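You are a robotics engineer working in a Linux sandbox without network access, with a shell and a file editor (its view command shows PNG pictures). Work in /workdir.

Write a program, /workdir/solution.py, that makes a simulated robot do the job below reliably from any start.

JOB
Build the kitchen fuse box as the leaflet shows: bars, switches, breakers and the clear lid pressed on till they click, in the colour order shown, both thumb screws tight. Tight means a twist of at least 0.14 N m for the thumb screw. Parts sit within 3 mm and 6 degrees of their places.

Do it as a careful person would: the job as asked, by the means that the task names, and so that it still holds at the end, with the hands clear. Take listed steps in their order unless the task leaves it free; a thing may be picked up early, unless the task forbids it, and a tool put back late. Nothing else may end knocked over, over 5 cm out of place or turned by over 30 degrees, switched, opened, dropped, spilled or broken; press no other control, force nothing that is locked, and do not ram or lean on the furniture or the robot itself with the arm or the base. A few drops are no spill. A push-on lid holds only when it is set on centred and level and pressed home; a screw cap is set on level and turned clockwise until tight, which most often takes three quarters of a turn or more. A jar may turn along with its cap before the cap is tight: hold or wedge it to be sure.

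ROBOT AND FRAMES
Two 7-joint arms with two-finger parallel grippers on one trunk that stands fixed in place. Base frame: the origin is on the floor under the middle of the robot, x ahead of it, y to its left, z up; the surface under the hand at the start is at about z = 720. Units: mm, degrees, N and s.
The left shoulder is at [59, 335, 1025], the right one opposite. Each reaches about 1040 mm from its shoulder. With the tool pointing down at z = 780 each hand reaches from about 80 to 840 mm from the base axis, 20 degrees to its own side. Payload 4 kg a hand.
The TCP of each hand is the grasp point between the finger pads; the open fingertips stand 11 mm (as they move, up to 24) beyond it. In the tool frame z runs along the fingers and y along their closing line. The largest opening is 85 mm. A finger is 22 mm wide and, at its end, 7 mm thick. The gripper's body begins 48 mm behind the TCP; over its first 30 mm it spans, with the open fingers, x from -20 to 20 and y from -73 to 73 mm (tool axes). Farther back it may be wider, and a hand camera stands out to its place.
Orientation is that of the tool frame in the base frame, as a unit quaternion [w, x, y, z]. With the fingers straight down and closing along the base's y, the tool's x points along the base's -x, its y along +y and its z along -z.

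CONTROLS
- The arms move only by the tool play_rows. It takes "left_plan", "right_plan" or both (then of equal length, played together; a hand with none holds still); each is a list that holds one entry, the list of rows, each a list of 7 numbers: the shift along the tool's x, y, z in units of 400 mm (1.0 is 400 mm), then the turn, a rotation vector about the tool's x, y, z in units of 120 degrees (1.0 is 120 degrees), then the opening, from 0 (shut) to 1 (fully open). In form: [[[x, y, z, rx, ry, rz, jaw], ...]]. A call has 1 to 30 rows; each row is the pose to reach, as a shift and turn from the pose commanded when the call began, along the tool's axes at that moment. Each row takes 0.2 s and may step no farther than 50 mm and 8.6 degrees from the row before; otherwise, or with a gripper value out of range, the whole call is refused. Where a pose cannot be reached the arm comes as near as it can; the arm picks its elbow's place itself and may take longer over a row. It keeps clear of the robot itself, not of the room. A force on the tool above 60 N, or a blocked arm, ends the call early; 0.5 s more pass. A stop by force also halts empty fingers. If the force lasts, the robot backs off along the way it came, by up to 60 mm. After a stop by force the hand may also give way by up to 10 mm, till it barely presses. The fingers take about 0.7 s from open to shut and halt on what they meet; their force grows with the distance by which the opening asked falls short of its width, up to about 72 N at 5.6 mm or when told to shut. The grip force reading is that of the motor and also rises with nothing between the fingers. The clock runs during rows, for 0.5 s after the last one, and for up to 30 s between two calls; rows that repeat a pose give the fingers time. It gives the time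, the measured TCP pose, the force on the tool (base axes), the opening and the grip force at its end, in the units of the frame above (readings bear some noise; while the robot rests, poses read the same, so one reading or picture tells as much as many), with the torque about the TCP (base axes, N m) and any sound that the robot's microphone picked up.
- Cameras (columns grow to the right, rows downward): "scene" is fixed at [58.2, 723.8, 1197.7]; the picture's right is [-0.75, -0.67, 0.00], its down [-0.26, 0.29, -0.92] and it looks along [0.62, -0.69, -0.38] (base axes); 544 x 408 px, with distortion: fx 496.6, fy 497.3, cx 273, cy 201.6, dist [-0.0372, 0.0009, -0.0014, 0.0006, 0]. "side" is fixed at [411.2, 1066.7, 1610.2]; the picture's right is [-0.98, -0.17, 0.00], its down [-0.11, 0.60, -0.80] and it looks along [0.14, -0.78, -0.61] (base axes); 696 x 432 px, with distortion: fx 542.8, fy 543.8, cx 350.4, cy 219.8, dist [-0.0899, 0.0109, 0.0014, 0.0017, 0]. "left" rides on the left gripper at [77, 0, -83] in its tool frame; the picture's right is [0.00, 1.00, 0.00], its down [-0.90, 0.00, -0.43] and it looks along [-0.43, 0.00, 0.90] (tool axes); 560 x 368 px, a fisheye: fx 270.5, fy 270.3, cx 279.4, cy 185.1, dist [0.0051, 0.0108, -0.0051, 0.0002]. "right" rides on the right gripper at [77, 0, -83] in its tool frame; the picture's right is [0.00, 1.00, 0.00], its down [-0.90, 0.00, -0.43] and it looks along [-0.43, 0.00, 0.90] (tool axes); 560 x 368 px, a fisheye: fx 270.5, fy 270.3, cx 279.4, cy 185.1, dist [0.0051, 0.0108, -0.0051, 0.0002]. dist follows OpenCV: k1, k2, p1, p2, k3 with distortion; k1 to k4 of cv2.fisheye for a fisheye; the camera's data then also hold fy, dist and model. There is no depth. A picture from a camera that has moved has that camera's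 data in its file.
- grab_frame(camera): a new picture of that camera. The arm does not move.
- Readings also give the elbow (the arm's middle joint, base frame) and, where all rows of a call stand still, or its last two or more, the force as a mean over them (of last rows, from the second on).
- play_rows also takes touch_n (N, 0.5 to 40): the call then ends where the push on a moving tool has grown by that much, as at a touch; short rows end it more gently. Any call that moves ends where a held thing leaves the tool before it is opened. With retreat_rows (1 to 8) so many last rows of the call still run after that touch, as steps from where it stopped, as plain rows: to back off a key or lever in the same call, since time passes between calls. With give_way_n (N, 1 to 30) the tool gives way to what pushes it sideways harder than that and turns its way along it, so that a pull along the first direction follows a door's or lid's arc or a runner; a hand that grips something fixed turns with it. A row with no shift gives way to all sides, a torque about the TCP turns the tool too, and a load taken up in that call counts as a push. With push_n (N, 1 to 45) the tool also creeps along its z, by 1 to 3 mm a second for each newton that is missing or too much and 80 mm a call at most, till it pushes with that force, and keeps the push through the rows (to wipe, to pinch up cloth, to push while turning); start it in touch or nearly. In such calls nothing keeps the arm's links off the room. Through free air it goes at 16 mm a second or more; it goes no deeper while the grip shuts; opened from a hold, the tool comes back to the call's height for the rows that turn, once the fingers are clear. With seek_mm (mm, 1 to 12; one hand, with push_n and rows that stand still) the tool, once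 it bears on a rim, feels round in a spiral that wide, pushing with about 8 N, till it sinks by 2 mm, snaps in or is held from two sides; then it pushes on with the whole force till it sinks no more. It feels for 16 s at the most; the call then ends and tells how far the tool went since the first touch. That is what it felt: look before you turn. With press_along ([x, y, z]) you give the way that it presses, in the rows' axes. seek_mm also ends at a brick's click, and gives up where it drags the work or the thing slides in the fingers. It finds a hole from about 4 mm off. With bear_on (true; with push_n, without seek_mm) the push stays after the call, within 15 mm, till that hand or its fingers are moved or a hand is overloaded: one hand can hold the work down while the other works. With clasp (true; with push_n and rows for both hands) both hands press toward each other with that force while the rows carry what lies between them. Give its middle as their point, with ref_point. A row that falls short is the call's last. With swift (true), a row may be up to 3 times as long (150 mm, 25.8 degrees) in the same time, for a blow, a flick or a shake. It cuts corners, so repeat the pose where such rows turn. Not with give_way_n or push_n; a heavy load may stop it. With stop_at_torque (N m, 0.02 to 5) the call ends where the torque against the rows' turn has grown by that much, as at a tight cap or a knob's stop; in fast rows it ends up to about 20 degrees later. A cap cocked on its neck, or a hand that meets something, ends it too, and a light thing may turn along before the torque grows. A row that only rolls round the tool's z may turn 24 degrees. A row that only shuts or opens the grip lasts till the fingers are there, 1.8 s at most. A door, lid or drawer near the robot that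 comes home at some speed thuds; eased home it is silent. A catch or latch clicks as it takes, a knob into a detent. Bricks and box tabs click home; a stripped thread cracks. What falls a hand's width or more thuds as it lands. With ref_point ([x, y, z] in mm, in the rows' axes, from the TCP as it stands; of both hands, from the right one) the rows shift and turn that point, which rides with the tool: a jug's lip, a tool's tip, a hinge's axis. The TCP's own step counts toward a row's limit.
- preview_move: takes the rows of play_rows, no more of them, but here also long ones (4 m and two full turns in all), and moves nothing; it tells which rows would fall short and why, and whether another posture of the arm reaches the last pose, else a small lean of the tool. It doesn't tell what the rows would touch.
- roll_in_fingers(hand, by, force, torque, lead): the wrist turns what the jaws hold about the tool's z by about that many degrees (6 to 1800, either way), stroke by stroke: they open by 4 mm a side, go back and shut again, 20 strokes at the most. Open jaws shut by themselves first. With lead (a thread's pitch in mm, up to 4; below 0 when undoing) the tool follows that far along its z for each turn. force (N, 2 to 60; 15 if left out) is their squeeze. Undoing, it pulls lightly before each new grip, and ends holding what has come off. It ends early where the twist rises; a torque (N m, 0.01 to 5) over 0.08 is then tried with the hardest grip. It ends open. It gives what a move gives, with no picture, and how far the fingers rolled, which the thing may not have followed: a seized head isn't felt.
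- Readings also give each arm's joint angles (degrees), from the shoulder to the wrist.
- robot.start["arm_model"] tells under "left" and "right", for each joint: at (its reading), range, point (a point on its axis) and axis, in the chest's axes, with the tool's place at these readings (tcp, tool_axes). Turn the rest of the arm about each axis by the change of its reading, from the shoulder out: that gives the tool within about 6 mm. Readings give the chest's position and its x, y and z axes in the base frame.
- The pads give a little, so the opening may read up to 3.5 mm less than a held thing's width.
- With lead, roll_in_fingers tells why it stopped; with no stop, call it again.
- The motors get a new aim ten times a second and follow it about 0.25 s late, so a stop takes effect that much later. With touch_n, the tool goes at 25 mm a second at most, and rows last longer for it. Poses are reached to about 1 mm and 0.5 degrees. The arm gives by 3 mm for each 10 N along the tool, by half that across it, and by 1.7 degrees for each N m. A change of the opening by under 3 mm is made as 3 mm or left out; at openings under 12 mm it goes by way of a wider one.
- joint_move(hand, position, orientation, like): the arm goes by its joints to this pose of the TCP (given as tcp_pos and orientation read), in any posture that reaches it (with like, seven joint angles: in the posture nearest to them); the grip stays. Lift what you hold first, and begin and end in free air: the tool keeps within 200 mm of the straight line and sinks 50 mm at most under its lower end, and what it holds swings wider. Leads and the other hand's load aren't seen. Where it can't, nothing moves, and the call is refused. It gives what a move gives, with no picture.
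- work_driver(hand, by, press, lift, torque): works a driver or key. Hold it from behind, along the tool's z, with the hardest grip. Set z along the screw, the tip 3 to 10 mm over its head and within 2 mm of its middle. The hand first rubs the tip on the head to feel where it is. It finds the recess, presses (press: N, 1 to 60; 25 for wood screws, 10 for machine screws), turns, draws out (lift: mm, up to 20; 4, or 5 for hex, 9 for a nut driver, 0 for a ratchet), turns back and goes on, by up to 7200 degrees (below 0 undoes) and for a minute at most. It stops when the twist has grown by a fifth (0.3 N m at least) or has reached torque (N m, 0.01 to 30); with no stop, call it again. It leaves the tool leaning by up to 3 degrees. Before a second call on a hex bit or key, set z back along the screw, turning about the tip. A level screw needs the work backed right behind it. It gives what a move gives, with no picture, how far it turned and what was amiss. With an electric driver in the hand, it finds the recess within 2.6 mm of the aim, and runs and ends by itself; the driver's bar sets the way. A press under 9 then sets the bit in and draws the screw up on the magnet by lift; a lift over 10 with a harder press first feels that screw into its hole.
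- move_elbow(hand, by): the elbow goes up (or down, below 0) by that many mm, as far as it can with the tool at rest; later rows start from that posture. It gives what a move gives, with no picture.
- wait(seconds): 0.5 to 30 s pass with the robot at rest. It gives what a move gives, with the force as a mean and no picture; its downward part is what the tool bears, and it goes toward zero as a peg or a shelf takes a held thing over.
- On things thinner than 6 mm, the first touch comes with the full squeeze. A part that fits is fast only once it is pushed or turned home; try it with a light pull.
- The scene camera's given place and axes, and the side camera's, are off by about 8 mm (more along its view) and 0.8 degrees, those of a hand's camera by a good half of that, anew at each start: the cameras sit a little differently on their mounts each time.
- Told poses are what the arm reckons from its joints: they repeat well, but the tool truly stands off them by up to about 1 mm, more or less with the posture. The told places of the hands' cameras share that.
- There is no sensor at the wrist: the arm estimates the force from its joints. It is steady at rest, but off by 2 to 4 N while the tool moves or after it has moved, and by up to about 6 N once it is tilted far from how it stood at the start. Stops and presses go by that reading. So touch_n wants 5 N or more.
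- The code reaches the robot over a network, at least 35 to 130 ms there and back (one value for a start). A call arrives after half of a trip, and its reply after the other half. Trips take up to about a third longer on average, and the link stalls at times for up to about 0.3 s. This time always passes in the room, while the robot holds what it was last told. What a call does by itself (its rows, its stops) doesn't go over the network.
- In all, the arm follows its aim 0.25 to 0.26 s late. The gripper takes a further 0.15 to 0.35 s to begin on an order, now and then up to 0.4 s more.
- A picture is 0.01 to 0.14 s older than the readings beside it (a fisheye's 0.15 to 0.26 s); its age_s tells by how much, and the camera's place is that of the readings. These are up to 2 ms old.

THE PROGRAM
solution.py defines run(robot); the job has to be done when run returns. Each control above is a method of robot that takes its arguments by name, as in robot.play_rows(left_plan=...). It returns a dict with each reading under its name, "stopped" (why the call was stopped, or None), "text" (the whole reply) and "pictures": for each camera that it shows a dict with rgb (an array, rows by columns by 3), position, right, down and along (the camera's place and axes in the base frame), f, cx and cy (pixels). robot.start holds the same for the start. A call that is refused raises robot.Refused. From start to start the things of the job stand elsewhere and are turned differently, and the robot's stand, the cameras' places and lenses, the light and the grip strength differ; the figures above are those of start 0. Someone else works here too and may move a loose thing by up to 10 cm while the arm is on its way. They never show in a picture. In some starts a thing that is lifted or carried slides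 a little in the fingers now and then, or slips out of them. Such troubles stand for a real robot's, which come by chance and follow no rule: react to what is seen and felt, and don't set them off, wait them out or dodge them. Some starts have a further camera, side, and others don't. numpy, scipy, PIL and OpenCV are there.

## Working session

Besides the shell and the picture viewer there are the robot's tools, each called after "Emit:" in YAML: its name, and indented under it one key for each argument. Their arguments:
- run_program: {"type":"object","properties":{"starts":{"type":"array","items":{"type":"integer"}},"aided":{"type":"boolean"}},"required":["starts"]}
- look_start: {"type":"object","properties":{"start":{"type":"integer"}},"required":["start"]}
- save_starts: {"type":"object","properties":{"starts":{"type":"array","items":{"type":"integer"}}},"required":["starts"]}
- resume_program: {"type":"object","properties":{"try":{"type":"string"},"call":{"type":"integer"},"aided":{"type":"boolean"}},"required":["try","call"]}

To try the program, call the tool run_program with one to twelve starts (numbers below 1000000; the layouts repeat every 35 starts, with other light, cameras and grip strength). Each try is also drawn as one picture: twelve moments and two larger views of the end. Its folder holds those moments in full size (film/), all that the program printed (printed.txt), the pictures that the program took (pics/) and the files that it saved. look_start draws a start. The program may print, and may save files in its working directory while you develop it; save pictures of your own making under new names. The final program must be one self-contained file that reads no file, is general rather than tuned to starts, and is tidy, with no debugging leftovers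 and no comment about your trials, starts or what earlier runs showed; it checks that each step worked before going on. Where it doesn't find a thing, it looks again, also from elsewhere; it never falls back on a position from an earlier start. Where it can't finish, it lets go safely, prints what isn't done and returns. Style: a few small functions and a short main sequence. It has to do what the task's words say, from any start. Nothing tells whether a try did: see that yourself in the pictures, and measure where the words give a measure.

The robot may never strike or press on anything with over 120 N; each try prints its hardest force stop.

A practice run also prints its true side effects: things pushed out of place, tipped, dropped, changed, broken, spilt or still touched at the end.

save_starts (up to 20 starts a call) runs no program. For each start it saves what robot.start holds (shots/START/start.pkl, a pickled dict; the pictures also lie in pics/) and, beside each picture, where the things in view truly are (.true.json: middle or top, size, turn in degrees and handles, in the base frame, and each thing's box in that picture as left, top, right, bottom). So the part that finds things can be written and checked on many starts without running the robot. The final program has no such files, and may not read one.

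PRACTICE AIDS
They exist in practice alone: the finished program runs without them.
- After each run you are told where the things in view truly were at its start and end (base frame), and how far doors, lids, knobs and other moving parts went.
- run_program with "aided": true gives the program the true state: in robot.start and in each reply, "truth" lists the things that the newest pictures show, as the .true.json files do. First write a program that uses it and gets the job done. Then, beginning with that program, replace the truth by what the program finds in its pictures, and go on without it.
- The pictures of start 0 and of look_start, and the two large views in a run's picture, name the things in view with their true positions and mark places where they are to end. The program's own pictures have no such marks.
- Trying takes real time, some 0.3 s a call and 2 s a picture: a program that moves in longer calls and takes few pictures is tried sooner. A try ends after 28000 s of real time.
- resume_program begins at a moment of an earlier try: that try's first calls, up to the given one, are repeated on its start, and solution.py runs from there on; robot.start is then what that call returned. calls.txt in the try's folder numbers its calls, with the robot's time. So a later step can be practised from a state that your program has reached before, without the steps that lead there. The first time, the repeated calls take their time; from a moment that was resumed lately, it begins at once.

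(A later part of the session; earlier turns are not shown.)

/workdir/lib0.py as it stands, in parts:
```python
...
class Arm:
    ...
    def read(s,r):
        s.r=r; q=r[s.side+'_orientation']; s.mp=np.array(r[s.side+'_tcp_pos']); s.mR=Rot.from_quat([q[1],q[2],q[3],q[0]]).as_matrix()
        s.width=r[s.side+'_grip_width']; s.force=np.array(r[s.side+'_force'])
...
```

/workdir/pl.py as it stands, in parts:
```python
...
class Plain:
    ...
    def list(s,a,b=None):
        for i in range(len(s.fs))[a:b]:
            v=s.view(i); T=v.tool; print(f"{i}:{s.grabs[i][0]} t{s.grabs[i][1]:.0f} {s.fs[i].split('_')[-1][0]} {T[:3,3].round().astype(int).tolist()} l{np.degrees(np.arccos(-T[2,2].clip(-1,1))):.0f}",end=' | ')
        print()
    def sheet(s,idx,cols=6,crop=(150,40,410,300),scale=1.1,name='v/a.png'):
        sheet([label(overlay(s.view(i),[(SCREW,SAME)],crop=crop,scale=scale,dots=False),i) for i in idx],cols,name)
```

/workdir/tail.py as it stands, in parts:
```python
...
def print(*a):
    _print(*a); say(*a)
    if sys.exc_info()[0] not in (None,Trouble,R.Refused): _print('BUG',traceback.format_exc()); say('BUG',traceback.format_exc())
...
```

Emit:
run_program:
  starts: [252,253,254,255,256,257,258,259,260,261,262,263]

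```text
start 252: the program ran to its end; ended at 1704 s after 936 calls; force stops 0; side effects: none; picture: runs/045_start252/film.png
truly, at the start (base frame, mm): cable grommet middle [523.0, 104.0, 746.0], turned -156.0 degrees; cable grommet middle [540.0, -4.0, 746.0], turned -90.0 degrees; cable grommet middle [614.0, -248.0, 746.0], turned -12.0 degrees; busbar middle [592.0, -20.0, 743.0], turned -90.0 degrees; fuse box cover middle [707.0, 243.0, 749.0], turned -90.0 degrees; blue neutral bar middle [557.0, -265.0, 746.0], turned -90.0 degrees; green earth bar middle [539.0, -453.0, 739.0], turned 135.0 degrees; main switch middle [755.0, -225.0, 770.0], turned -90.0 degrees; earth leakage switch middle [653.0, -350.0, 770.0], turned -90.0 degrees; purple breaker middle [755.0, -415.0, 770.0], turned -90.0 degrees; blue breaker middle [653.0, -215.0, 770.0], turned -90.0 degrees; black breaker middle [755.0, -325.0, 770.0], turned -90.0 degrees; black breaker middle [653.0, -285.0, 770.0], turned -90.0 degrees; orange breaker middle [653.0, -415.0, 770.0], turned -90.0 degrees; green breaker middle [755.0, -280.0, 770.0], turned -90.0 degrees; blank module middle [755.0, -370.0, 765.0], turned -90.0 degrees
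truly, at the end (base frame, mm): cable grommet middle [791.0, 15.0, 757.0], turned 90.0 degrees; cable grommet middle [791.0, -40.0, 757.0], turned -90.0 degrees; cable grommet middle [791.0, -95.0, 757.0], turned 90.0 degrees; busbar middle [665.0, -12.0, 746.0], turned -90.0 degrees; fuse box cover middle [708.0, -40.0, 789.0], turned -90.0 degrees; blue neutral bar middle [764.0, 2.0, 749.0], turned -90.0 degrees; green earth bar middle [763.0, -82.0, 749.0], turned 90.0 degrees; main switch middle [707.0, -123.0, 776.0], turned -90.0 degrees; earth leakage switch middle [707.0, -86.0, 776.0], turned -90.0 degrees; purple breaker middle [707.0, -58.0, 776.0], turned -90.0 degrees; blue breaker middle [707.0, -40.0, 776.0], turned -90.0 degrees; black breaker middle [707.0, -3.0, 776.0], turned -91.0 degrees; black breaker middle [707.0, -21.0, 776.0], turned -91.0 degrees; orange breaker middle [708.0, 15.0, 776.0], turned -91.0 degrees; green breaker middle [708.0, 34.0, 776.0], turned -90.0 degrees; blank module middle [708.0, 52.0, 771.0], turned 90.0 degrees
The fuse box is built.

start 253: the program ran to its end; ended at 1917 s after 1027 calls; force stops 0; side effects: none; picture: runs/045_start253/film.png
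truly, at the start (base frame, mm): cable grommet middle [525.0, 160.0, 746.0], turned 135.0 degrees; cable grommet middle [542.0, -54.0, 746.0], turned -136.0 degrees; cable grommet middle [578.0, 139.0, 746.0], turned -144.0 degrees; busbar middle [592.0, 30.0, 743.0], turned -90.0 degrees; fuse box cover middle [707.0, 293.0, 749.0], turned -90.0 degrees; blue neutral bar middle [538.0, -248.0, 739.0], turned -40.0 degrees; green earth bar middle [584.0, -335.0, 739.0], turned -86.0 degrees; main switch middle [755.0, -175.0, 770.0], turned -90.0 degrees; earth leakage switch middle [519.0, -382.0, 750.0], turned -166.0 degrees; purple breaker middle [755.0, -365.0, 770.0], turned -90.0 degrees; blue breaker middle [653.0, -165.0, 770.0], turned -90.0 degrees; black breaker middle [755.0, -275.0, 770.0], turned -90.0 degrees; black breaker middle [653.0, -235.0, 770.0], turned -90.0 degrees; orange breaker middle [653.0, -365.0, 770.0], turned -90.0 degrees; green breaker middle [755.0, -230.0, 770.0], turned -90.0 degrees; blank module middle [830.0, -312.0, 736.0], turned 0.0 degrees
truly, at the end (base frame, mm): cable grommet middle [791.0, 10.0, 757.0], turned 90.0 degrees; cable grommet middle [790.0, -45.0, 757.0], turned -90.0 degrees; cable grommet middle [791.0, 65.0, 757.0], turned -90.0 degrees; busbar middle [664.0, 38.0, 746.0], turned -90.0 degrees; fuse box cover middle [707.0, 10.0, 789.0], turned -90.0 degrees; blue neutral bar middle [763.0, 52.0, 749.0], turned 90.0 degrees; green earth bar middle [763.0, -32.0, 749.0], turned 90.0 degrees; main switch middle [707.0, -73.0, 776.0], turned -90.0 degrees; earth leakage switch middle [707.0, -36.0, 776.0], turned -90.0 degrees; purple breaker middle [707.0, -8.0, 776.0], turned -90.0 degrees; blue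 breaker middle [707.0, 10.0, 776.0], turned -90.0 degrees; black breaker middle [707.0, 47.0, 776.0], turned -90.0 degrees; black breaker middle [707.0, 28.0, 776.0], turned -90.0 degrees; orange breaker middle [707.0, 65.0, 776.0], turned -90.0 degrees; green breaker middle [707.0, 84.0, 776.0], turned -90.0 degrees; blank module middle [707.0, 102.0, 771.0], turned 90.0 degrees
Trouble: the busbar has moved
The fuse box is built.

start 254: the program ran to its end; ended at 3624 s after 1870 calls; force stops 0; side effects: fusebox device2 on the floor; picture: runs/045_start254/film.png
truly, at the start (base frame, mm): cable grommet middle [540.0, 160.0, 746.0], turned -90.0 degrees; cable grommet middle [540.0, 96.0, 746.0], turned -90.0 degrees; cable grommet middle [540.0, 32.0, 746.0], turned -90.0 degrees; busbar middle [592.0, 80.0, 743.0], turned -90.0 degrees; fuse box cover middle [748.0, 365.0, 749.0], turned 104.0 degrees; blue neutral bar middle [516.0, -158.0, 737.0], turned -28.0 degrees; green earth bar middle [585.0, -369.0, 731.0], turned -178.0 degrees; main switch middle [755.0, -125.0, 770.0], turned -90.0 degrees; earth leakage switch middle [533.0, -259.0, 750.0], turned -157.0 degrees; purple breaker middle [755.0, -315.0, 770.0], turned -90.0 degrees; blue breaker middle [653.0, -115.0, 770.0], turned -90.0 degrees; black breaker middle [755.0, -225.0, 770.0], turned -90.0 degrees; black breaker middle [653.0, -185.0, 770.0], turned -90.0 degrees; orange breaker middle [653.0, -315.0, 770.0], turned -90.0 degrees; green breaker middle [755.0, -180.0, 770.0], turned -90.0 degrees; blank module middle [755.0, -270.0, 765.0], turned -90.0 degrees
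truly, at the end (base frame, mm): cable grommet middle [791.0, 115.0, 757.0], turned -90.0 degrees; cable grommet middle [791.0, 5.0, 757.0], turned -90.0 degrees; cable grommet middle [791.0, 60.0, 757.0], turned -90.0 degrees; busbar middle [664.0, 87.0, 746.0], turned -90.0 degrees; fuse box cover middle [748.0, 365.0, 749.0], turned 104.0 degrees; blue neutral bar middle [763.0, 102.0, 749.0], turned 90.0 degrees; green earth bar middle [763.0, 18.0, 749.0], turned 90.0 degrees; main switch middle [707.0, -23.0, 776.0], turned -90.0 degrees; earth leakage switch middle [268.0, -333.0, 18.0], turned -47.0 degrees; purple breaker middle [755.0, -315.0, 770.0], turned -90.0 degrees; blue breaker middle [653.0, -115.0, 770.0], turned -90.0 degrees; black breaker middle [755.0, -225.0, 770.0], turned -90.0 degrees; black breaker middle [653.0, -185.0, 770.0], turned -90.0 degrees; orange breaker middle [653.0, -315.0, 770.0], turned -90.0 degrees; green breaker middle [755.0, -180.0, 770.0], turned -90.0 degrees; blank module middle [755.0, -270.0, 765.0], turned -90.0 degrees
Trouble: the green bar has slid in the fingers
Trouble: the green bar has slipped out of the fingers
Trouble: the earth leakage switch has slipped out of the fingers
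Trouble: the earth leakage switch has slid in the fingers
Trouble: the earth leakage switch has slipped out of the fingers
Trouble: the earth leakage switch is not to be found
Trouble: the earth leakage switch is not to be found
Trouble: the earth leakage switch is not to be found
Trouble: the earth leakage switch is not to be found
Trouble: the earth leakage switch is not to be found
Trouble: the earth leakage switch is not to be found
Trouble: the earth leakage switch is not to be found
Trouble: the earth leakage switch is not to be found
Trouble: the earth leakage switch is not to be found
Trouble: the earth leakage switch is not to be found
Trouble: the earth leakage switch is not to be found
Trouble: the earth leakage switch is not to be found
Trouble: the earth leakage switch is not to be found
Trouble: the earth leakage switch is not to be found
Trouble: the earth leakage switch is not to be found
Trouble: the earth leakage switch is not to be found
Trouble: the earth leakage switch is not to be found
Trouble: the earth leakage switch is not to be found
Not done: earth leakage switch, purple breaker, blue breaker, black breaker, black breaker, orange breaker, green breaker, blank module, cover, thumb screw, thumb screw, clear lid

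start 255: the program ran to its end; ended at 1619 s after 888 calls; force stops 0; side effects: none; picture: runs/045_start255/film.png
truly, at the start (base frame, mm): cable grommet middle [540.0, 110.0, 746.0], turned -90.0 degrees; cable grommet middle [540.0, 46.0, 746.0], turned -90.0 degrees; cable grommet middle [540.0, -18.0, 746.0], turned -90.0 degrees; busbar middle [592.0, 30.0, 743.0], turned -90.0 degrees; fuse box cover middle [749.0, 352.0, 747.0], turned -4.0 degrees; blue neutral bar middle [561.0, -198.0, 739.0], turned -142.0 degrees; green earth bar middle [517.0, -328.0, 737.0], turned 58.0 degrees; main switch middle [755.0, -175.0, 770.0], turned -90.0 degrees; earth leakage switch middle [653.0, -300.0, 770.0], turned -90.0 degrees; purple breaker middle [755.0, -365.0, 770.0], turned -90.0 degrees; blue breaker middle [653.0, -165.0, 770.0], turned -90.0 degrees; black breaker middle [755.0, -275.0, 770.0], turned -90.0 degrees; black breaker middle [653.0, -235.0, 770.0], turned -90.0 degrees; orange breaker middle [653.0, -365.0, 770.0], turned -90.0 degrees; green breaker middle [755.0, -230.0, 770.0], turned -90.0 degrees; blank module middle [780.0, -315.0, 765.0], turned -91.0 degrees
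truly, at the end (base frame, mm): cable grommet middle [791.0, 65.0, 757.0], turned -90.0 degrees; cable grommet middle [791.0, 11.0, 757.0], turned -90.0 degrees; cable grommet middle [791.0, -44.0, 757.0], turned -90.0 degrees; busbar middle [664.0, 38.0, 746.0], turned -90.0 degrees; fuse box cover middle [708.0, 11.0, 789.0], turned -90.0 degrees; blue neutral bar middle [764.0, 53.0, 749.0], turned 90.0 degrees; green earth bar middle [764.0, -31.0, 749.0], turned 90.0 degrees; main switch middle [708.0, -72.0, 776.0], turned -90.0 degrees; earth leakage switch middle [708.0, -36.0, 776.0], turned -90.0 degrees; purple breaker middle [708.0, -8.0, 776.0], turned -90.0 degrees; blue breaker middle [708.0, 10.0, 776.0], turned -90.0 degrees; black breaker middle [708.0, 47.0, 776.0], turned -90.0 degrees; black breaker middle [708.0, 29.0, 776.0], turned -90.0 degrees; orange breaker middle [707.0, 66.0, 776.0], turned -90.0 degrees; green breaker middle [707.0, 84.0, 776.0], turned -90.0 degrees; blank module middle [707.0, 102.0, 771.0], turned -90.0 degrees
The fuse box is built.

start 256: the program ran to its end; ended at 3084 s after 1396 calls; force stops 0; side effects: none; picture: runs/045_start256/film.png
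truly, at the start (base frame, mm): cable grommet middle [540.0, 110.0, 746.0], turned -90.0 degrees; cable grommet middle [566.0, -172.0, 746.0], turned 5.0 degrees; cable grommet middle [540.0, -18.0, 746.0], turned -90.0 degrees; busbar middle [592.0, 30.0, 743.0], turned -90.0 degrees; fuse box cover middle [707.0, 293.0, 749.0], turned -90.0 degrees; blue neutral bar middle [530.0, -201.0, 739.0], turned 90.0 degrees; green earth bar middle [535.0, -281.0, 739.0], turned 100.0 degrees; main switch middle [755.0, -175.0, 770.0], turned -90.0 degrees; earth leakage switch middle [639.0, -296.0, 750.0], turned 43.0 degrees; purple breaker middle [755.0, -365.0, 770.0], turned -90.0 degrees; blue breaker middle [653.0, -165.0, 770.0], turned -90.0 degrees; black breaker middle [755.0, -275.0, 770.0], turned -90.0 degrees; black breaker middle [653.0, -235.0, 770.0], turned -90.0 degrees; orange breaker middle [653.0, -365.0, 770.0], turned -90.0 degrees; green breaker middle [755.0, -230.0, 770.0], turned -90.0 degrees; blank module middle [755.0, -320.0, 765.0], turned -90.0 degrees
truly, at the end (base frame, mm): cable grommet middle [841.0, -49.0, 725.0], turned -92.0 degrees; cable grommet middle [961.0, -122.0, 752.0], turned 11.0 degrees; cable grommet middle [581.0, 380.0, 746.0], turned -85.0 degrees; busbar middle [593.0, 33.0, 743.0], turned -90.0 degrees; fuse box cover middle [708.0, 296.0, 749.0], turned -90.0 degrees; blue neutral bar middle [531.0, -198.0, 739.0], turned 90.0 degrees; green earth bar middle [536.0, -279.0, 739.0], turned 100.0 degrees; main switch middle [580.0, -202.0, 770.0], turned -180.0 degrees; earth leakage switch middle [603.0, -341.0, 750.0], turned -141.0 degrees; purple breaker middle [756.0, -362.0, 770.0], turned -90.0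 degrees; blue breaker middle [654.0, -162.0, 770.0], turned -90.0 degrees; black breaker middle [756.0, -272.0, 770.0], turned -90.0 degrees; black breaker middle [654.0, -232.0, 770.0], turned -90.0 degrees; orange breaker middle [588.0, -102.0, 770.0], turned 0.0 degrees; green breaker middle [756.0, -227.0, 770.0], turned -90.0 degrees; blank module middle [756.0, -317.0, 765.0], turned -90.0 degrees
Trouble: the grommet has slipped out of the fingers
Trouble: the grommet is not where it was
Trouble: the grommet was not grasped as planned
Trouble: the grommet was not grasped as planned
Trouble: the hand has no room with the grommet
Trouble: the grommet lies a quarter turn from how it seemed
Trouble: the grommet was not grasped as planned
Trouble: the grommet was not grasped as planned
Trouble: the grommet was not grasped as planned
Trouble: the grommet is not free for the fingers
Trouble: the grommet is not where it was
Trouble: the grommet is not where it was
Trouble: the grommet is not where it was
Trouble: the grommet has slipped out of the fingers
Trouble: the grommet is not where it was
Trouble: the grommet is not where it was
Trouble: the grommet has moved
Trouble: the grommet is not free for the fingers
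Trouble: the grommet is not where it was
Not done: grommet, grommet, blue bar, green bar, busbar, main switch, earth leakage switch, purple breaker, blue breaker, black breaker, black breaker, orange breaker, green breaker, blank module, cover, thumb screw, thumb screw, clear lid

start 257: the program ran to its end; ended at 2347 s after 1213 calls; force stops 0; side effects: none; picture: runs/045_start257/film.png
truly, at the start (base frame, mm): cable grommet middle [540.0, 60.0, 746.0], turned -90.0 degrees; cable grommet middle [475.0, 240.0, 725.0], turned 134.0 degrees; cable grommet middle [493.0, -150.0, 725.0], turned 83.0 degrees; busbar middle [592.0, -20.0, 743.0], turned -90.0 degrees; fuse box cover middle [707.0, 243.0, 749.0], turned -90.0 degrees; blue neutral bar middle [557.0, -265.0, 746.0], turned -90.0 degrees; green earth bar middle [592.0, -335.0, 739.0], turned 145.0 degrees; main switch middle [755.0, -225.0, 770.0], turned -90.0 degrees; earth leakage switch middle [842.0, -448.0, 744.0], turned 0.0 degrees; purple breaker middle [755.0, -415.0, 770.0], turned -90.0 degrees; blue breaker middle [653.0, -215.0, 770.0], turned -90.0 degrees; black breaker middle [755.0, -325.0, 770.0], turned -90.0 degrees; black breaker middle [653.0, -285.0, 770.0], turned -90.0 degrees; orange breaker middle [653.0, -415.0, 770.0], turned -90.0 degrees; green breaker middle [755.0, -280.0, 770.0], turned -90.0 degrees; blank module middle [755.0, -370.0, 765.0], turned -90.0 degrees
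truly, at the end (base frame, mm): cable grommet middle [791.0, -95.0, 757.0], turned -91.0 degrees; cable grommet middle [791.0, -40.0, 757.0], turned -90.0 degrees; cable grommet middle [791.0, 15.0, 757.0], turned -90.0 degrees; busbar middle [665.0, -11.0, 746.0], turned -90.0 degrees; fuse box cover middle [707.0, -40.0, 789.0], turned -90.0 degrees; blue neutral bar middle [764.0, 2.0, 749.0], turned -90.0 degrees; green earth bar middle [763.0, -82.0, 749.0], turned 90.0 degrees; main switch middle [707.0, -122.0, 776.0], turned -90.0 degrees; earth leakage switch middle [707.0, -86.0, 776.0], turned -90.0 degrees; purple breaker middle [708.0, -58.0, 776.0], turned -90.0 degrees; blue breaker middle [708.0, -40.0, 776.0], turned -90.0 degrees; black breaker middle [708.0, -3.0, 776.0], turned -90.0 degrees; black breaker middle [708.0, -21.0, 776.0], turned -90.0 degrees; orange breaker middle [708.0, 16.0, 776.0], turned -90.0 degrees; green breaker middle [708.0, 34.0, 776.0], turned -91.0 degrees; blank module middle [708.0, 52.0, 771.0], turned 90.0 degrees
The fuse box is built.

start 258: the program ran to its end; ended at 2774 s after 1423 calls; force stops 0; side effects: none; picture: runs/045_start258/film.png
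truly, at the start (base frame, mm): cable grommet middle [540.0, 210.0, 746.0], turned -90.0 degrees; cable grommet middle [493.0, 52.0, 725.0], turned -88.0 degrees; cable grommet middle [565.0, 252.0, 746.0], turned 15.0 degrees; busbar middle [592.0, 130.0, 743.0], turned -90.0 degrees; fuse box cover middle [707.0, 393.0, 749.0], turned -90.0 degrees; blue neutral bar middle [590.0, -152.0, 739.0], turned 88.0 degrees; green earth bar middle [539.0, -199.0, 739.0], turned -14.0 degrees; main switch middle [755.0, -75.0, 770.0], turned -90.0 degrees; earth leakage switch middle [653.0, -200.0, 770.0], turned -90.0 degrees; purple breaker middle [755.0, -265.0, 770.0], turned -90.0 degrees; blue breaker middle [653.0, -65.0, 770.0], turned -90.0 degrees; black breaker middle [755.0, -175.0, 770.0], turned -90.0 degrees; black breaker middle [653.0, -135.0, 770.0], turned -90.0 degrees; orange breaker middle [653.0, -265.0, 770.0], turned -90.0 degrees; green breaker middle [755.0, -130.0, 770.0], turned -90.0 degrees; blank module middle [755.0, -220.0, 765.0], turned -90.0 degrees
truly, at the end (base frame, mm): cable grommet middle [791.0, 110.0, 757.0], turned -90.0 degrees; cable grommet middle [791.0, 165.0, 757.0], turned -90.0 degrees; cable grommet middle [791.0, 55.0, 757.0], turned 90.0 degrees; busbar middle [665.0, 137.0, 746.0], turned -90.0 degrees; fuse box cover middle [707.0, 110.0, 789.0], turned -90.0 degrees; blue neutral bar middle [763.0, 152.0, 749.0], turned 90.0 degrees; green earth bar middle [763.0, 68.0, 749.0], turned 90.0 degrees; main switch middle [707.0, 27.0, 776.0], turned -90.0 degrees; earth leakage switch middle [707.0, 64.0, 776.0], turned -90.0 degrees; purple breaker middle [707.0, 92.0, 776.0], turned -90.0 degrees; blue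 breaker middle [707.0, 110.0, 776.0], turned -90.0 degrees; black breaker middle [707.0, 147.0, 776.0], turned -90.0 degrees; black breaker middle [707.0, 128.0, 776.0], turned -90.0 degrees; orange breaker middle [707.0, 165.0, 776.0], turned -90.0 degrees; green breaker middle [707.0, 184.0, 776.0], turned -90.0 degrees; blank module middle [707.0, 202.0, 771.0], turned 90.0 degrees
Trouble: the grommet has slipped out of the fingers
Trouble: the blue bar has slipped out of the fingers
Trouble: it found no way there; nothing moved
Trouble: the green bar has slid in the fingers
Trouble: the green bar has slipped out of the fingers
Trouble: the purple breaker has slid in the fingers
Trouble: the purple breaker has slipped out of the fingers
Trouble: the hand has no room with the blank module
The fuse box is built.

start 259: the program ran to its end; ended at 2126 s after 1188 calls; force stops 0; side effects: none; picture: runs/045_start259/film.png
truly, at the start (base frame, mm): cable grommet middle [587.0, 381.0, 746.0], turned 152.0 degrees; cable grommet middle [540.0, 46.0, 746.0], turned -90.0 degrees; cable grommet middle [540.0, -18.0, 746.0], turned -90.0 degrees; busbar middle [592.0, 30.0, 743.0], turned -90.0 degrees; fuse box cover middle [707.0, 293.0, 749.0], turned -90.0 degrees; blue neutral bar middle [593.0, -204.0, 739.0], turned 5.0 degrees; green earth bar middle [547.0, -271.0, 739.0], turned -1.0 degrees; main switch middle [755.0, -175.0, 770.0], turned -90.0 degrees; earth leakage switch middle [546.0, -399.0, 750.0], turned -99.0 degrees; purple breaker middle [755.0, -365.0, 770.0], turned -90.0 degrees; blue breaker middle [653.0, -165.0, 770.0], turned -90.0 degrees; black breaker middle [755.0, -275.0, 770.0], turned -90.0 degrees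; black breaker middle [653.0, -235.0, 770.0], turned -90.0 degrees; orange breaker middle [653.0, -365.0, 770.0], turned -90.0 degrees; green breaker middle [755.0, -230.0, 770.0], turned -90.0 degrees; blank module middle [755.0, -320.0, 765.0], turned -90.0 degrees
truly, at the end (base frame, mm): cable grommet middle [790.0, 65.0, 757.0], turned -90.0 degrees; cable grommet middle [790.0, 10.0, 757.0], turned -90.0 degrees; cable grommet middle [791.0, -45.0, 757.0], turned -90.0 degrees; busbar middle [664.0, 37.0, 746.0], turned -90.0 degrees; fuse box cover middle [707.0, 10.0, 789.0], turned -90.0 degrees; blue neutral bar middle [763.0, 51.0, 749.0], turned 90.0 degrees; green earth bar middle [763.0, -33.0, 749.0], turned 90.0 degrees; main switch middle [707.0, -74.0, 776.0], turned -90.0 degrees; earth leakage switch middle [707.0, -37.0, 776.0], turned -90.0 degrees; purple breaker middle [707.0, -9.0, 776.0], turned -90.0 degrees; blue breaker middle [707.0, 9.0, 776.0], turned -90.0 degrees; black breaker middle [707.0, 46.0, 776.0], turned -90.0 degrees; black breaker middle [707.0, 27.0, 776.0], turned -90.0 degrees; orange breaker middle [707.0, 64.0, 776.0], turned -90.0 degrees; green breaker middle [707.0, 83.0, 776.0], turned -90.0 degrees; blank module middle [707.0, 101.0, 771.0], turned -90.0 degrees
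Trouble: the green bar has slid in the fingers
Trouble: the green bar has slipped out of the fingers
Trouble: the main switch has slipped out of the fingers
Trouble: it found no way there; nothing moved
Trouble: it found no way there; nothing moved
Trouble: the black breaker does not go in
Trouble: the black breaker has slipped out of the fingers
The fuse box is built.

start 260: the program ran to its end; ended at 2016 s after 1104 calls; force stops 0; side effects: none; picture: runs/045_start260/film.png
truly, at the start (base frame, mm): cable grommet middle [602.0, 154.0, 746.0], turned 89.0 degrees; cable grommet middle [497.0, -236.0, 725.0], turned -66.0 degrees; cable grommet middle [504.0, -28.0, 725.0], turned 105.0 degrees; busbar middle [592.0, 30.0, 743.0], turned -90.0 degrees; fuse box cover middle [707.0, 293.0, 749.0], turned -90.0 degrees; blue neutral bar middle [557.0, -215.0, 746.0], turned -90.0 degrees; green earth bar middle [612.0, -399.0, 739.0], turned -6.0 degrees; main switch middle [755.0, -175.0, 770.0], turned -90.0 degrees; earth leakage switch middle [653.0, -300.0, 770.0], turned -90.0 degrees; purple breaker middle [755.0, -365.0, 770.0], turned -90.0 degrees; blue breaker middle [653.0, -165.0, 770.0], turned -90.0 degrees; black breaker middle [755.0, -275.0, 770.0], turned -90.0 degrees; black breaker middle [653.0, -235.0, 770.0], turned -90.0 degrees; orange breaker middle [653.0, -365.0, 770.0], turned -90.0 degrees; green breaker middle [755.0, -230.0, 770.0], turned -90.0 degrees; blank module middle [755.0, -320.0, 765.0], turned -90.0 degrees
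truly, at the end (base frame, mm): cable grommet middle [791.0, 65.0, 757.0], turned 90.0 degrees; cable grommet middle [791.0, 10.0, 757.0], turned 90.0 degrees; cable grommet middle [791.0, -45.0, 757.0], turned -90.0 degrees; busbar middle [665.0, 38.0, 746.0], turned -90.0 degrees; fuse box cover middle [707.0, 10.0, 789.0], turned -90.0 degrees; blue neutral bar middle [764.0, 52.0, 749.0], turned -90.0 degrees; green earth bar middle [763.0, -32.0, 749.0], turned 90.0 degrees; main switch middle [707.0, -72.0, 776.0], turned -90.0 degrees; earth leakage switch middle [707.0, -36.0, 776.0], turned -90.0 degrees; purple breaker middle [708.0, -8.0, 776.0], turned -90.0 degrees; blue breaker middle [708.0, 10.0, 776.0], turned -90.0 degrees; black breaker middle [708.0, 47.0, 776.0], turned -90.0 degrees; black breaker middle [708.0, 29.0, 776.0], turned -90.0 degrees; orange breaker middle [708.0, 66.0, 776.0], turned -90.0 degrees; green breaker middle [708.0, 84.0, 776.0], turned -90.0 degrees; blank module middle [708.0, 102.0, 771.0], turned -90.0 degrees
The fuse box is built.

start 261: the program ran to its end; ended at 2330 s after 1270 calls; force stops 0; side effects: none; picture: runs/045_start261/film.png
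truly, at the start (base frame, mm): cable grommet middle [586.0, 187.0, 746.0], turned 179.0 degrees; cable grommet middle [491.0, 54.0, 725.0], turned -93.0 degrees; cable grommet middle [540.0, 32.0, 746.0], turned -90.0 degrees; busbar middle [592.0, 80.0, 743.0], turned -90.0 degrees; fuse box cover middle [707.0, 343.0, 749.0], turned -90.0 degrees; blue neutral bar middle [567.0, -139.0, 739.0], turned -154.0 degrees; green earth bar middle [537.0, -354.0, 739.0], turned 149.0 degrees; main switch middle [755.0, -125.0, 770.0], turned -90.0 degrees; earth leakage switch middle [653.0, -250.0, 770.0], turned -90.0 degrees; purple breaker middle [755.0, -315.0, 770.0], turned -90.0 degrees; blue breaker middle [653.0, -115.0, 770.0], turned -90.0 degrees; black breaker middle [755.0, -225.0, 770.0], turned -90.0 degrees; black breaker middle [653.0, -185.0, 770.0], turned -90.0 degrees; orange breaker middle [653.0, -315.0, 770.0], turned -90.0 degrees; green breaker middle [755.0, -180.0, 770.0], turned -90.0 degrees; blank module middle [833.0, -325.0, 736.0], turned 0.0 degrees
truly, at the end (base frame, mm): cable grommet middle [790.0, 115.0, 757.0], turned -90.0 degrees; cable grommet middle [791.0, 60.0, 757.0], turned 90.0 degrees; cable grommet middle [791.0, 5.0, 757.0], turned -90.0 degrees; busbar middle [664.0, 88.0, 746.0], turned -90.0 degrees; fuse box cover middle [707.0, 61.0, 789.0], turned -90.0 degrees; blue neutral bar middle [763.0, 102.0, 749.0], turned 90.0 degrees; green earth bar middle [763.0, 18.0, 749.0], turned 90.0 degrees; main switch middle [707.0, -23.0, 776.0], turned -90.0 degrees; earth leakage switch middle [707.0, 14.0, 776.0], turned -90.0 degrees; purple breaker middle [707.0, 42.0, 776.0], turned -90.0 degrees; blue breaker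 middle [707.0, 60.0, 776.0], turned -90.0 degrees; black breaker middle [707.0, 79.0, 776.0], turned -90.0 degrees; black breaker middle [707.0, 97.0, 776.0], turned -90.0 degrees; orange breaker middle [707.0, 115.0, 776.0], turned -90.0 degrees; green breaker middle [707.0, 134.0, 776.0], turned -90.0 degrees; blank module middle [707.0, 152.0, 771.0], turned 90.0 degrees
Trouble: the blue bar has slid in the fingers
Trouble: the blue bar has slipped out of the fingers
Trouble: the green bar has slipped out of the fingers
Trouble: the thumb screw does not go in
The fuse box is built.

start 262: the program ran to its end; ended at 1832 s after 999 calls; force stops 0; side effects: none; picture: runs/045_start262/film.png
truly, at the start (base frame, mm): cable grommet middle [528.0, -142.0, 746.0], turned -38.0 degrees; cable grommet middle [497.0, 169.0, 725.0], turned -59.0 degrees; cable grommet middle [540.0, -18.0, 746.0], turned -90.0 degrees; busbar middle [592.0, 30.0, 743.0], turned -90.0 degrees; fuse box cover middle [707.0, 293.0, 749.0], turned -90.0 degrees; blue neutral bar middle [540.0, -232.0, 739.0], turned -146.0 degrees; green earth bar middle [562.0, -400.0, 739.0], turned 82.0 degrees; main switch middle [755.0, -175.0, 770.0], turned -90.0 degrees; earth leakage switch middle [619.0, -315.0, 750.0], turned -85.0 degrees; purple breaker middle [755.0, -365.0, 770.0], turned -90.0 degrees; blue breaker middle [653.0, -165.0, 770.0], turned -90.0 degrees; black breaker middle [755.0, -275.0, 770.0], turned -90.0 degrees; black breaker middle [653.0, -235.0, 770.0], turned -90.0 degrees; orange breaker middle [653.0, -365.0, 770.0], turned -90.0 degrees; green breaker middle [755.0, -230.0, 770.0], turned -90.0 degrees; blank module middle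 [755.0, -320.0, 765.0], turned -90.0 degrees
truly, at the end (base frame, mm): cable grommet middle [791.0, 11.0, 757.0], turned -90.0 degrees; cable grommet middle [791.0, -44.0, 757.0], turned 90.0 degrees; cable grommet middle [791.0, 65.0, 757.0], turned -90.0 degrees; busbar middle [665.0, 38.0, 746.0], turned -90.0 degrees; fuse box cover middle [707.0, 10.0, 789.0], turned -90.0 degrees; blue neutral bar middle [763.0, 53.0, 749.0], turned 90.0 degrees; green earth bar middle [763.0, -31.0, 749.0], turned 90.0 degrees; main switch middle [707.0, -72.0, 776.0], turned -90.0 degrees; earth leakage switch middle [707.0, -35.0, 776.0], turned -90.0 degrees; purple breaker middle [707.0, -8.0, 776.0], turned -90.0 degrees; blue breaker middle [707.0, 11.0, 776.0], turned -90.0 degrees; black breaker middle [707.0, 47.0, 776.0], turned -90.0 degrees; black breaker middle [707.0, 29.0, 776.0], turned -90.0 degrees; orange breaker middle [707.0, 66.0, 776.0], turned -90.0 degrees; green breaker middle [707.0, 84.0, 776.0], turned -90.0 degrees; blank module middle [707.0, 103.0, 771.0], turned -90.0 degrees
The fuse box is built.

start 263: the program ran to its end; ended at 2298 s after 1205 calls; force stops 0; side effects: none; picture: runs/045_start263/film.png
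truly, at the start (base frame, mm): cable grommet middle [506.0, 182.0, 725.0], turned 85.0 degrees; cable grommet middle [540.0, -4.0, 746.0], turned -90.0 degrees; cable grommet middle [540.0, -68.0, 746.0], turned -90.0 degrees; busbar middle [592.0, -20.0, 743.0], turned -90.0 degrees; fuse box cover middle [707.0, 243.0, 749.0], turned -90.0 degrees; blue neutral bar middle [570.0, -294.0, 739.0], turned 62.0 degrees; green earth bar middle [681.0, -470.0, 727.0], turned -2.0 degrees; main switch middle [755.0, -225.0, 770.0], turned -90.0 degrees; earth leakage switch middle [653.0, -350.0, 770.0], turned -90.0 degrees; purple breaker middle [755.0, -415.0, 770.0], turned -90.0 degrees; blue breaker middle [653.0, -215.0, 770.0], turned -90.0 degrees; black breaker middle [755.0, -325.0, 770.0], turned -90.0 degrees; black breaker middle [653.0, -285.0, 770.0], turned -90.0 degrees; orange breaker middle [653.0, -415.0, 770.0], turned -90.0 degrees; green breaker middle [755.0, -280.0, 770.0], turned -90.0 degrees; blank module middle [529.0, -434.0, 741.0], turned -159.0 degrees
truly, at the end (base frame, mm): cable grommet middle [790.0, -94.0, 757.0], turned 90.0 degrees; cable grommet middle [790.0, -40.0, 757.0], turned -90.0 degrees; cable grommet middle [790.0, 16.0, 757.0], turned -90.0 degrees; busbar middle [664.0, -11.0, 746.0], turned -90.0 degrees; fuse box cover middle [706.0, -39.0, 789.0], turned -90.0 degrees; blue neutral bar middle [763.0, 2.0, 749.0], turned 90.0 degrees; main switch middle [707.0, -122.0, 776.0], turned -90.0 degrees; earth leakage switch middle [707.0, -85.0, 776.0], turned -90.0 degrees; purple breaker middle [707.0, -58.0, 776.0], turned -90.0 degrees; blue breaker middle [707.0, -39.0, 776.0], turned -90.0 degrees; black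 breaker middle [707.0, -3.0, 776.0], turned -90.0 degrees; black breaker middle [707.0, -21.0, 776.0], turned -91.0 degrees; orange breaker middle [707.0, 16.0, 776.0], turned -90.0 degrees; green breaker middle [707.0, 34.0, 776.0], turned -90.0 degrees; blank module middle [707.0, 53.0, 771.0], turned 90.0 degrees; thumb screw middle [771.0, 65.0, 792.0], turned 131.0 degrees
Trouble: the blank module was not grasped as planned
The fuse box is built.
```

```bash
cd /workdir && export OMP_NUM_THREADS=1 && cat > t103.py <<'E'
exec(open('/workdir/pl.py').read())
p=Plain('045_start256'); print(len(p.fs)); p.list(22,84)
p.sheet(list(range(22,62)),10,crop=(130,20,430,320),scale=0.64)
E
timeout 200 python t103.py
```

```text
293
22:113 t233 l [565, -164, 837] l15 | 23:121 t248 l [783, 65, 827] l15 | 24:125 t251 l [785, 65, 821] l16 | 25:134 t261 l [783, 65, 829] l15 | 26:144 t279 r [531, 109, 817] l30 | 27:157 t304 l [751, 4, 838] l18 | 28:161 t313 l [665, 66, 821] l12 | 29:165 t321 l [768, 44, 837] l18 | 30:169 t332 l [762, 85, 961] l10 | 31:174 t340 l [761, 24, 973] l25 | 32:177 t345 l [716, -19, 959] l10 | 33:182 t360 r [628, -232, 847] l18 | 34:186 t368 r [656, -200, 847] l12 | 35:192 t380 r [617, -184, 847] l18 | 36:196 t385 r [571, -161, 936] l10 | 37:199 t391 r [605, -211, 949] l25 | 38:202 t397 r [595, -271, 936] l10 | 39:205 t406 r [619, -367, 847] l18 | 40:211 t415 r [653, -343, 847] l12 | 41:215 t423 r [619, -317, 831] l18 | 42:221 t432 r [579, -284, 946] l10 | 43:224 t438 r [601, -341, 960] l25 | 44:227 t443 r [576, -399, 947] l10 | 45:230 t468 r [653, -364, 846] l0 | 46:238 t481 r [588, -104, 861] l0 | 47:249 t528 r [634, -350, 810] l0 | 48:253 t532 r [624, -367, 825] l18 | 49:257 t540 r [659, -343, 829] l12 | 50:263 t552 r [625, -318, 826] l18 | 51:267 t558 r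 [584, -284, 946] l10 | 52:272 t566 r [607, -342, 959] l25 | 53:277 t575 r [581, -399, 947] l10 | 54:284 t594 l [506, 477, 888] l25 | 55:287 t597 l [686, 478, 929] l26 | 56:290 t600 l [686, 297, 928] l26 | 57:295 t607 l [506, 297, 889] l26 | 58:298 t610 l [506, 118, 889] l26 | 59:303 t617 l [686, 118, 928] l26 | 60:312 t632 r [506, -477, 889] l26 | 61:316 t636 r [685, -478, 929] l26 | 62:319 t639 r [687, -298, 928] l26 | 63:324 t644 r [506, -297, 889] l25 | 64:327 t648 r [505, -118, 888] l26 | 65:332 t655 r [687, -118, 928] l26 | 66:337 t696 r [715, -343, 847] l18 | 67:341 t704 r [718, -320, 838] l12 | 68:345 t712 r [714, -295, 848] l18 | 69:349 t718 r [671, -263, 936] l10 | 70:354 t727 r [695, -320, 949] l25 | 71:359 t736 r [672, -377, 936] l10 | 72:362 t747 r [609, -284, 827] l18 | 73:368 t757 r [640, -256, 847] l12 | 74:372 t765 r [603, -236, 845] l18 | 75:378 t773 r [557, -209, 946] l10 | 76:381 t779 r [588, -262, 959] l25 | 77:384 t784 r [572, -322, 946] l10 | 78:390 t815 r [740, -110, 847] l14 | 79:395 t842 r [748, -86, 824] l29 | 80:404 t856 r [769, -124, 829] l18 | 81:408 t863 r [684, -125, 836] l12 | 82:412 t871 r [753, -76, 828] l18 | 83:416 t882 r [705, -59, 949] l10 | 
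```

View /workdir/v/a.png

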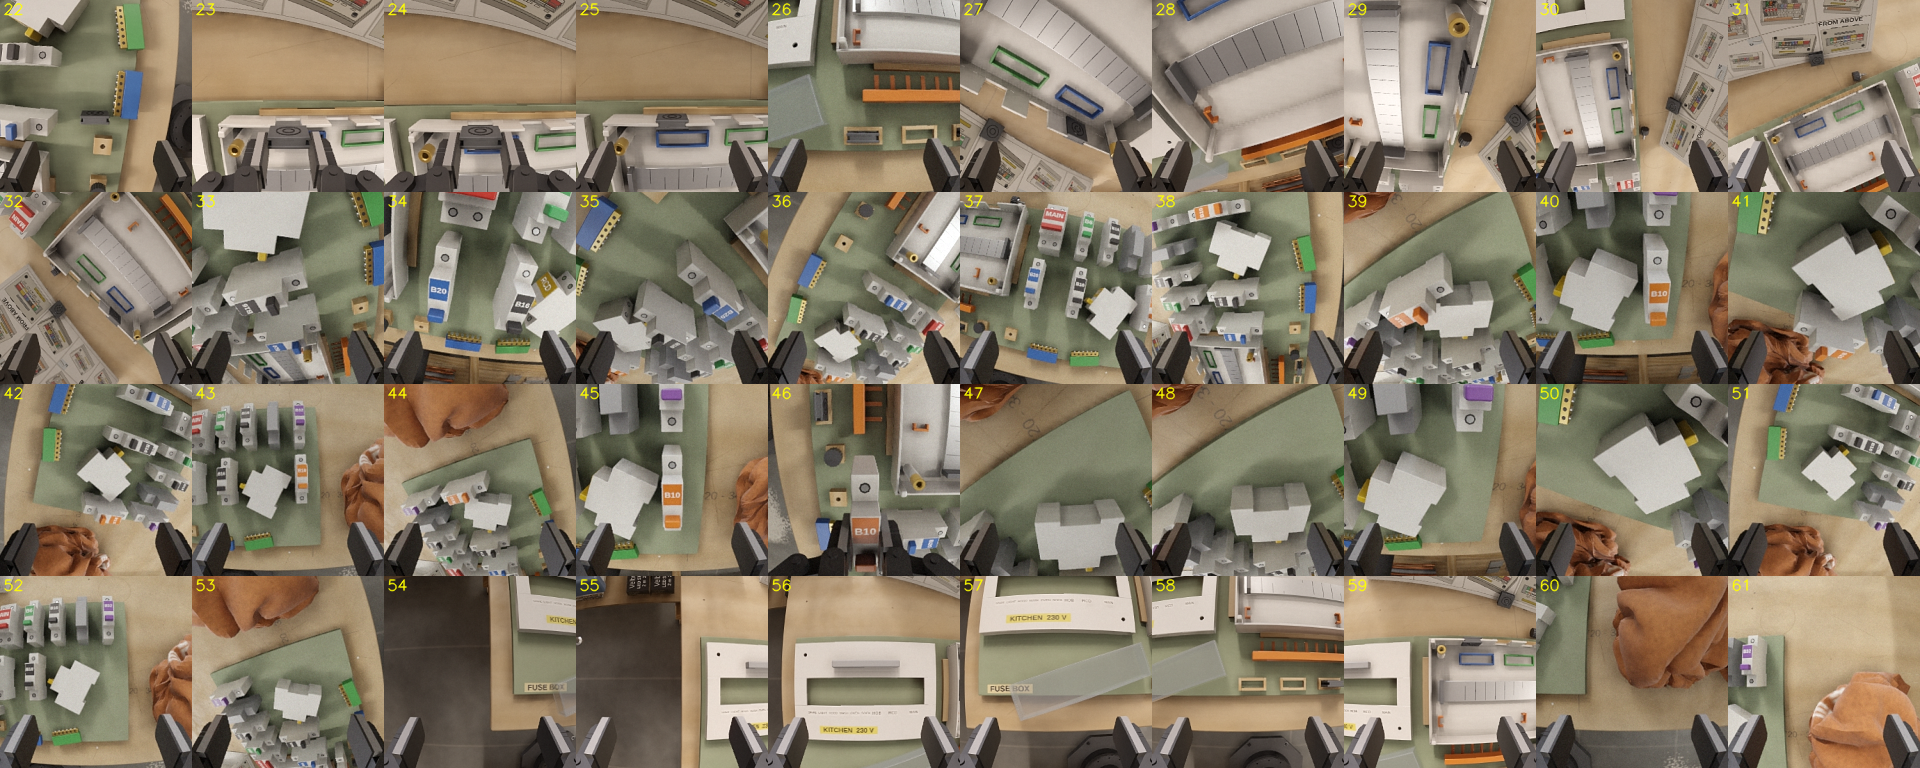

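```bash
cd /workdir && export OMP_NUM_THREADS=1 && for d in runs/045_*; do echo $d $(stat -c %y $d/solution.py | cut -c12-19) $(stat -c %y $(ls $d/pics/*.png | head -1) | cut -c12-19) $(stat -c %y $d/film.png | cut -c12-19); done; cat t87.py; timeout 100 python t87.py '045_*'
```

```text
runs/045_start252 17:58:39 00:00:00 00:00:00
runs/045_start253 17:58:38 00:00:00 00:00:00
runs/045_start254 17:58:38 00:00:00 00:00:00
runs/045_start255 17:58:16 00:00:00 00:00:00
runs/045_start256 17:57:56 00:00:00 00:00:00
runs/045_start257 17:58:17 00:00:00 00:00:00
runs/045_start258 17:58:39 00:00:00 00:00:00
runs/045_start259 17:58:18 00:00:00 00:00:00
runs/045_start260 17:57:55 00:00:00 00:00:00
runs/045_start261 17:58:17 00:00:00 00:00:00
runs/045_start262 17:57:55 00:00:00 00:00:00
runs/045_start263 17:57:56 00:00:00 00:00:00
# zoomed last scene frames of final-file runs
import sys,glob,json,cv2,numpy as np
ims=[]
for d in sorted(glob.glob(f'runs/{sys.argv[1]}')):
    c=json.load(open(d+'/pics/000_scene.json')); im=cv2.imread(sorted(glob.glob(d+'/film/*.png'))[-1]); L=int(d.split('start')[1])%35
    y0=110 if L in(1,13) else 60 if L in(6,9,16,21) else -40 if L in(2,3,7,12,18,26,27) else -90 if L in(5,23,31) else 10
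    p=np.array([c[k] for k in('right','down','along')])@(np.array([707,y0,790])-c['position']); s=im.shape[1]/544
    u,v=(p[:2]/p[2]*c['f']+(c['cx'],c['cy']))*s; k=400/(330/p[2]*c['f']*s)
    o=cv2.warpAffine(im,np.array([[k,0,200-k*u],[0,k,120-k*v]]),(400,240),flags=cv2.INTER_CUBIC); cv2.putText(o,d[-3:],(4,18),0,.6,(0,255,255),2); ims.append(o)
cv2.imwrite('v/a.png',np.vstack([np.hstack(ims[i:i+4]) for i in range(0,len(ims),4)]))
```

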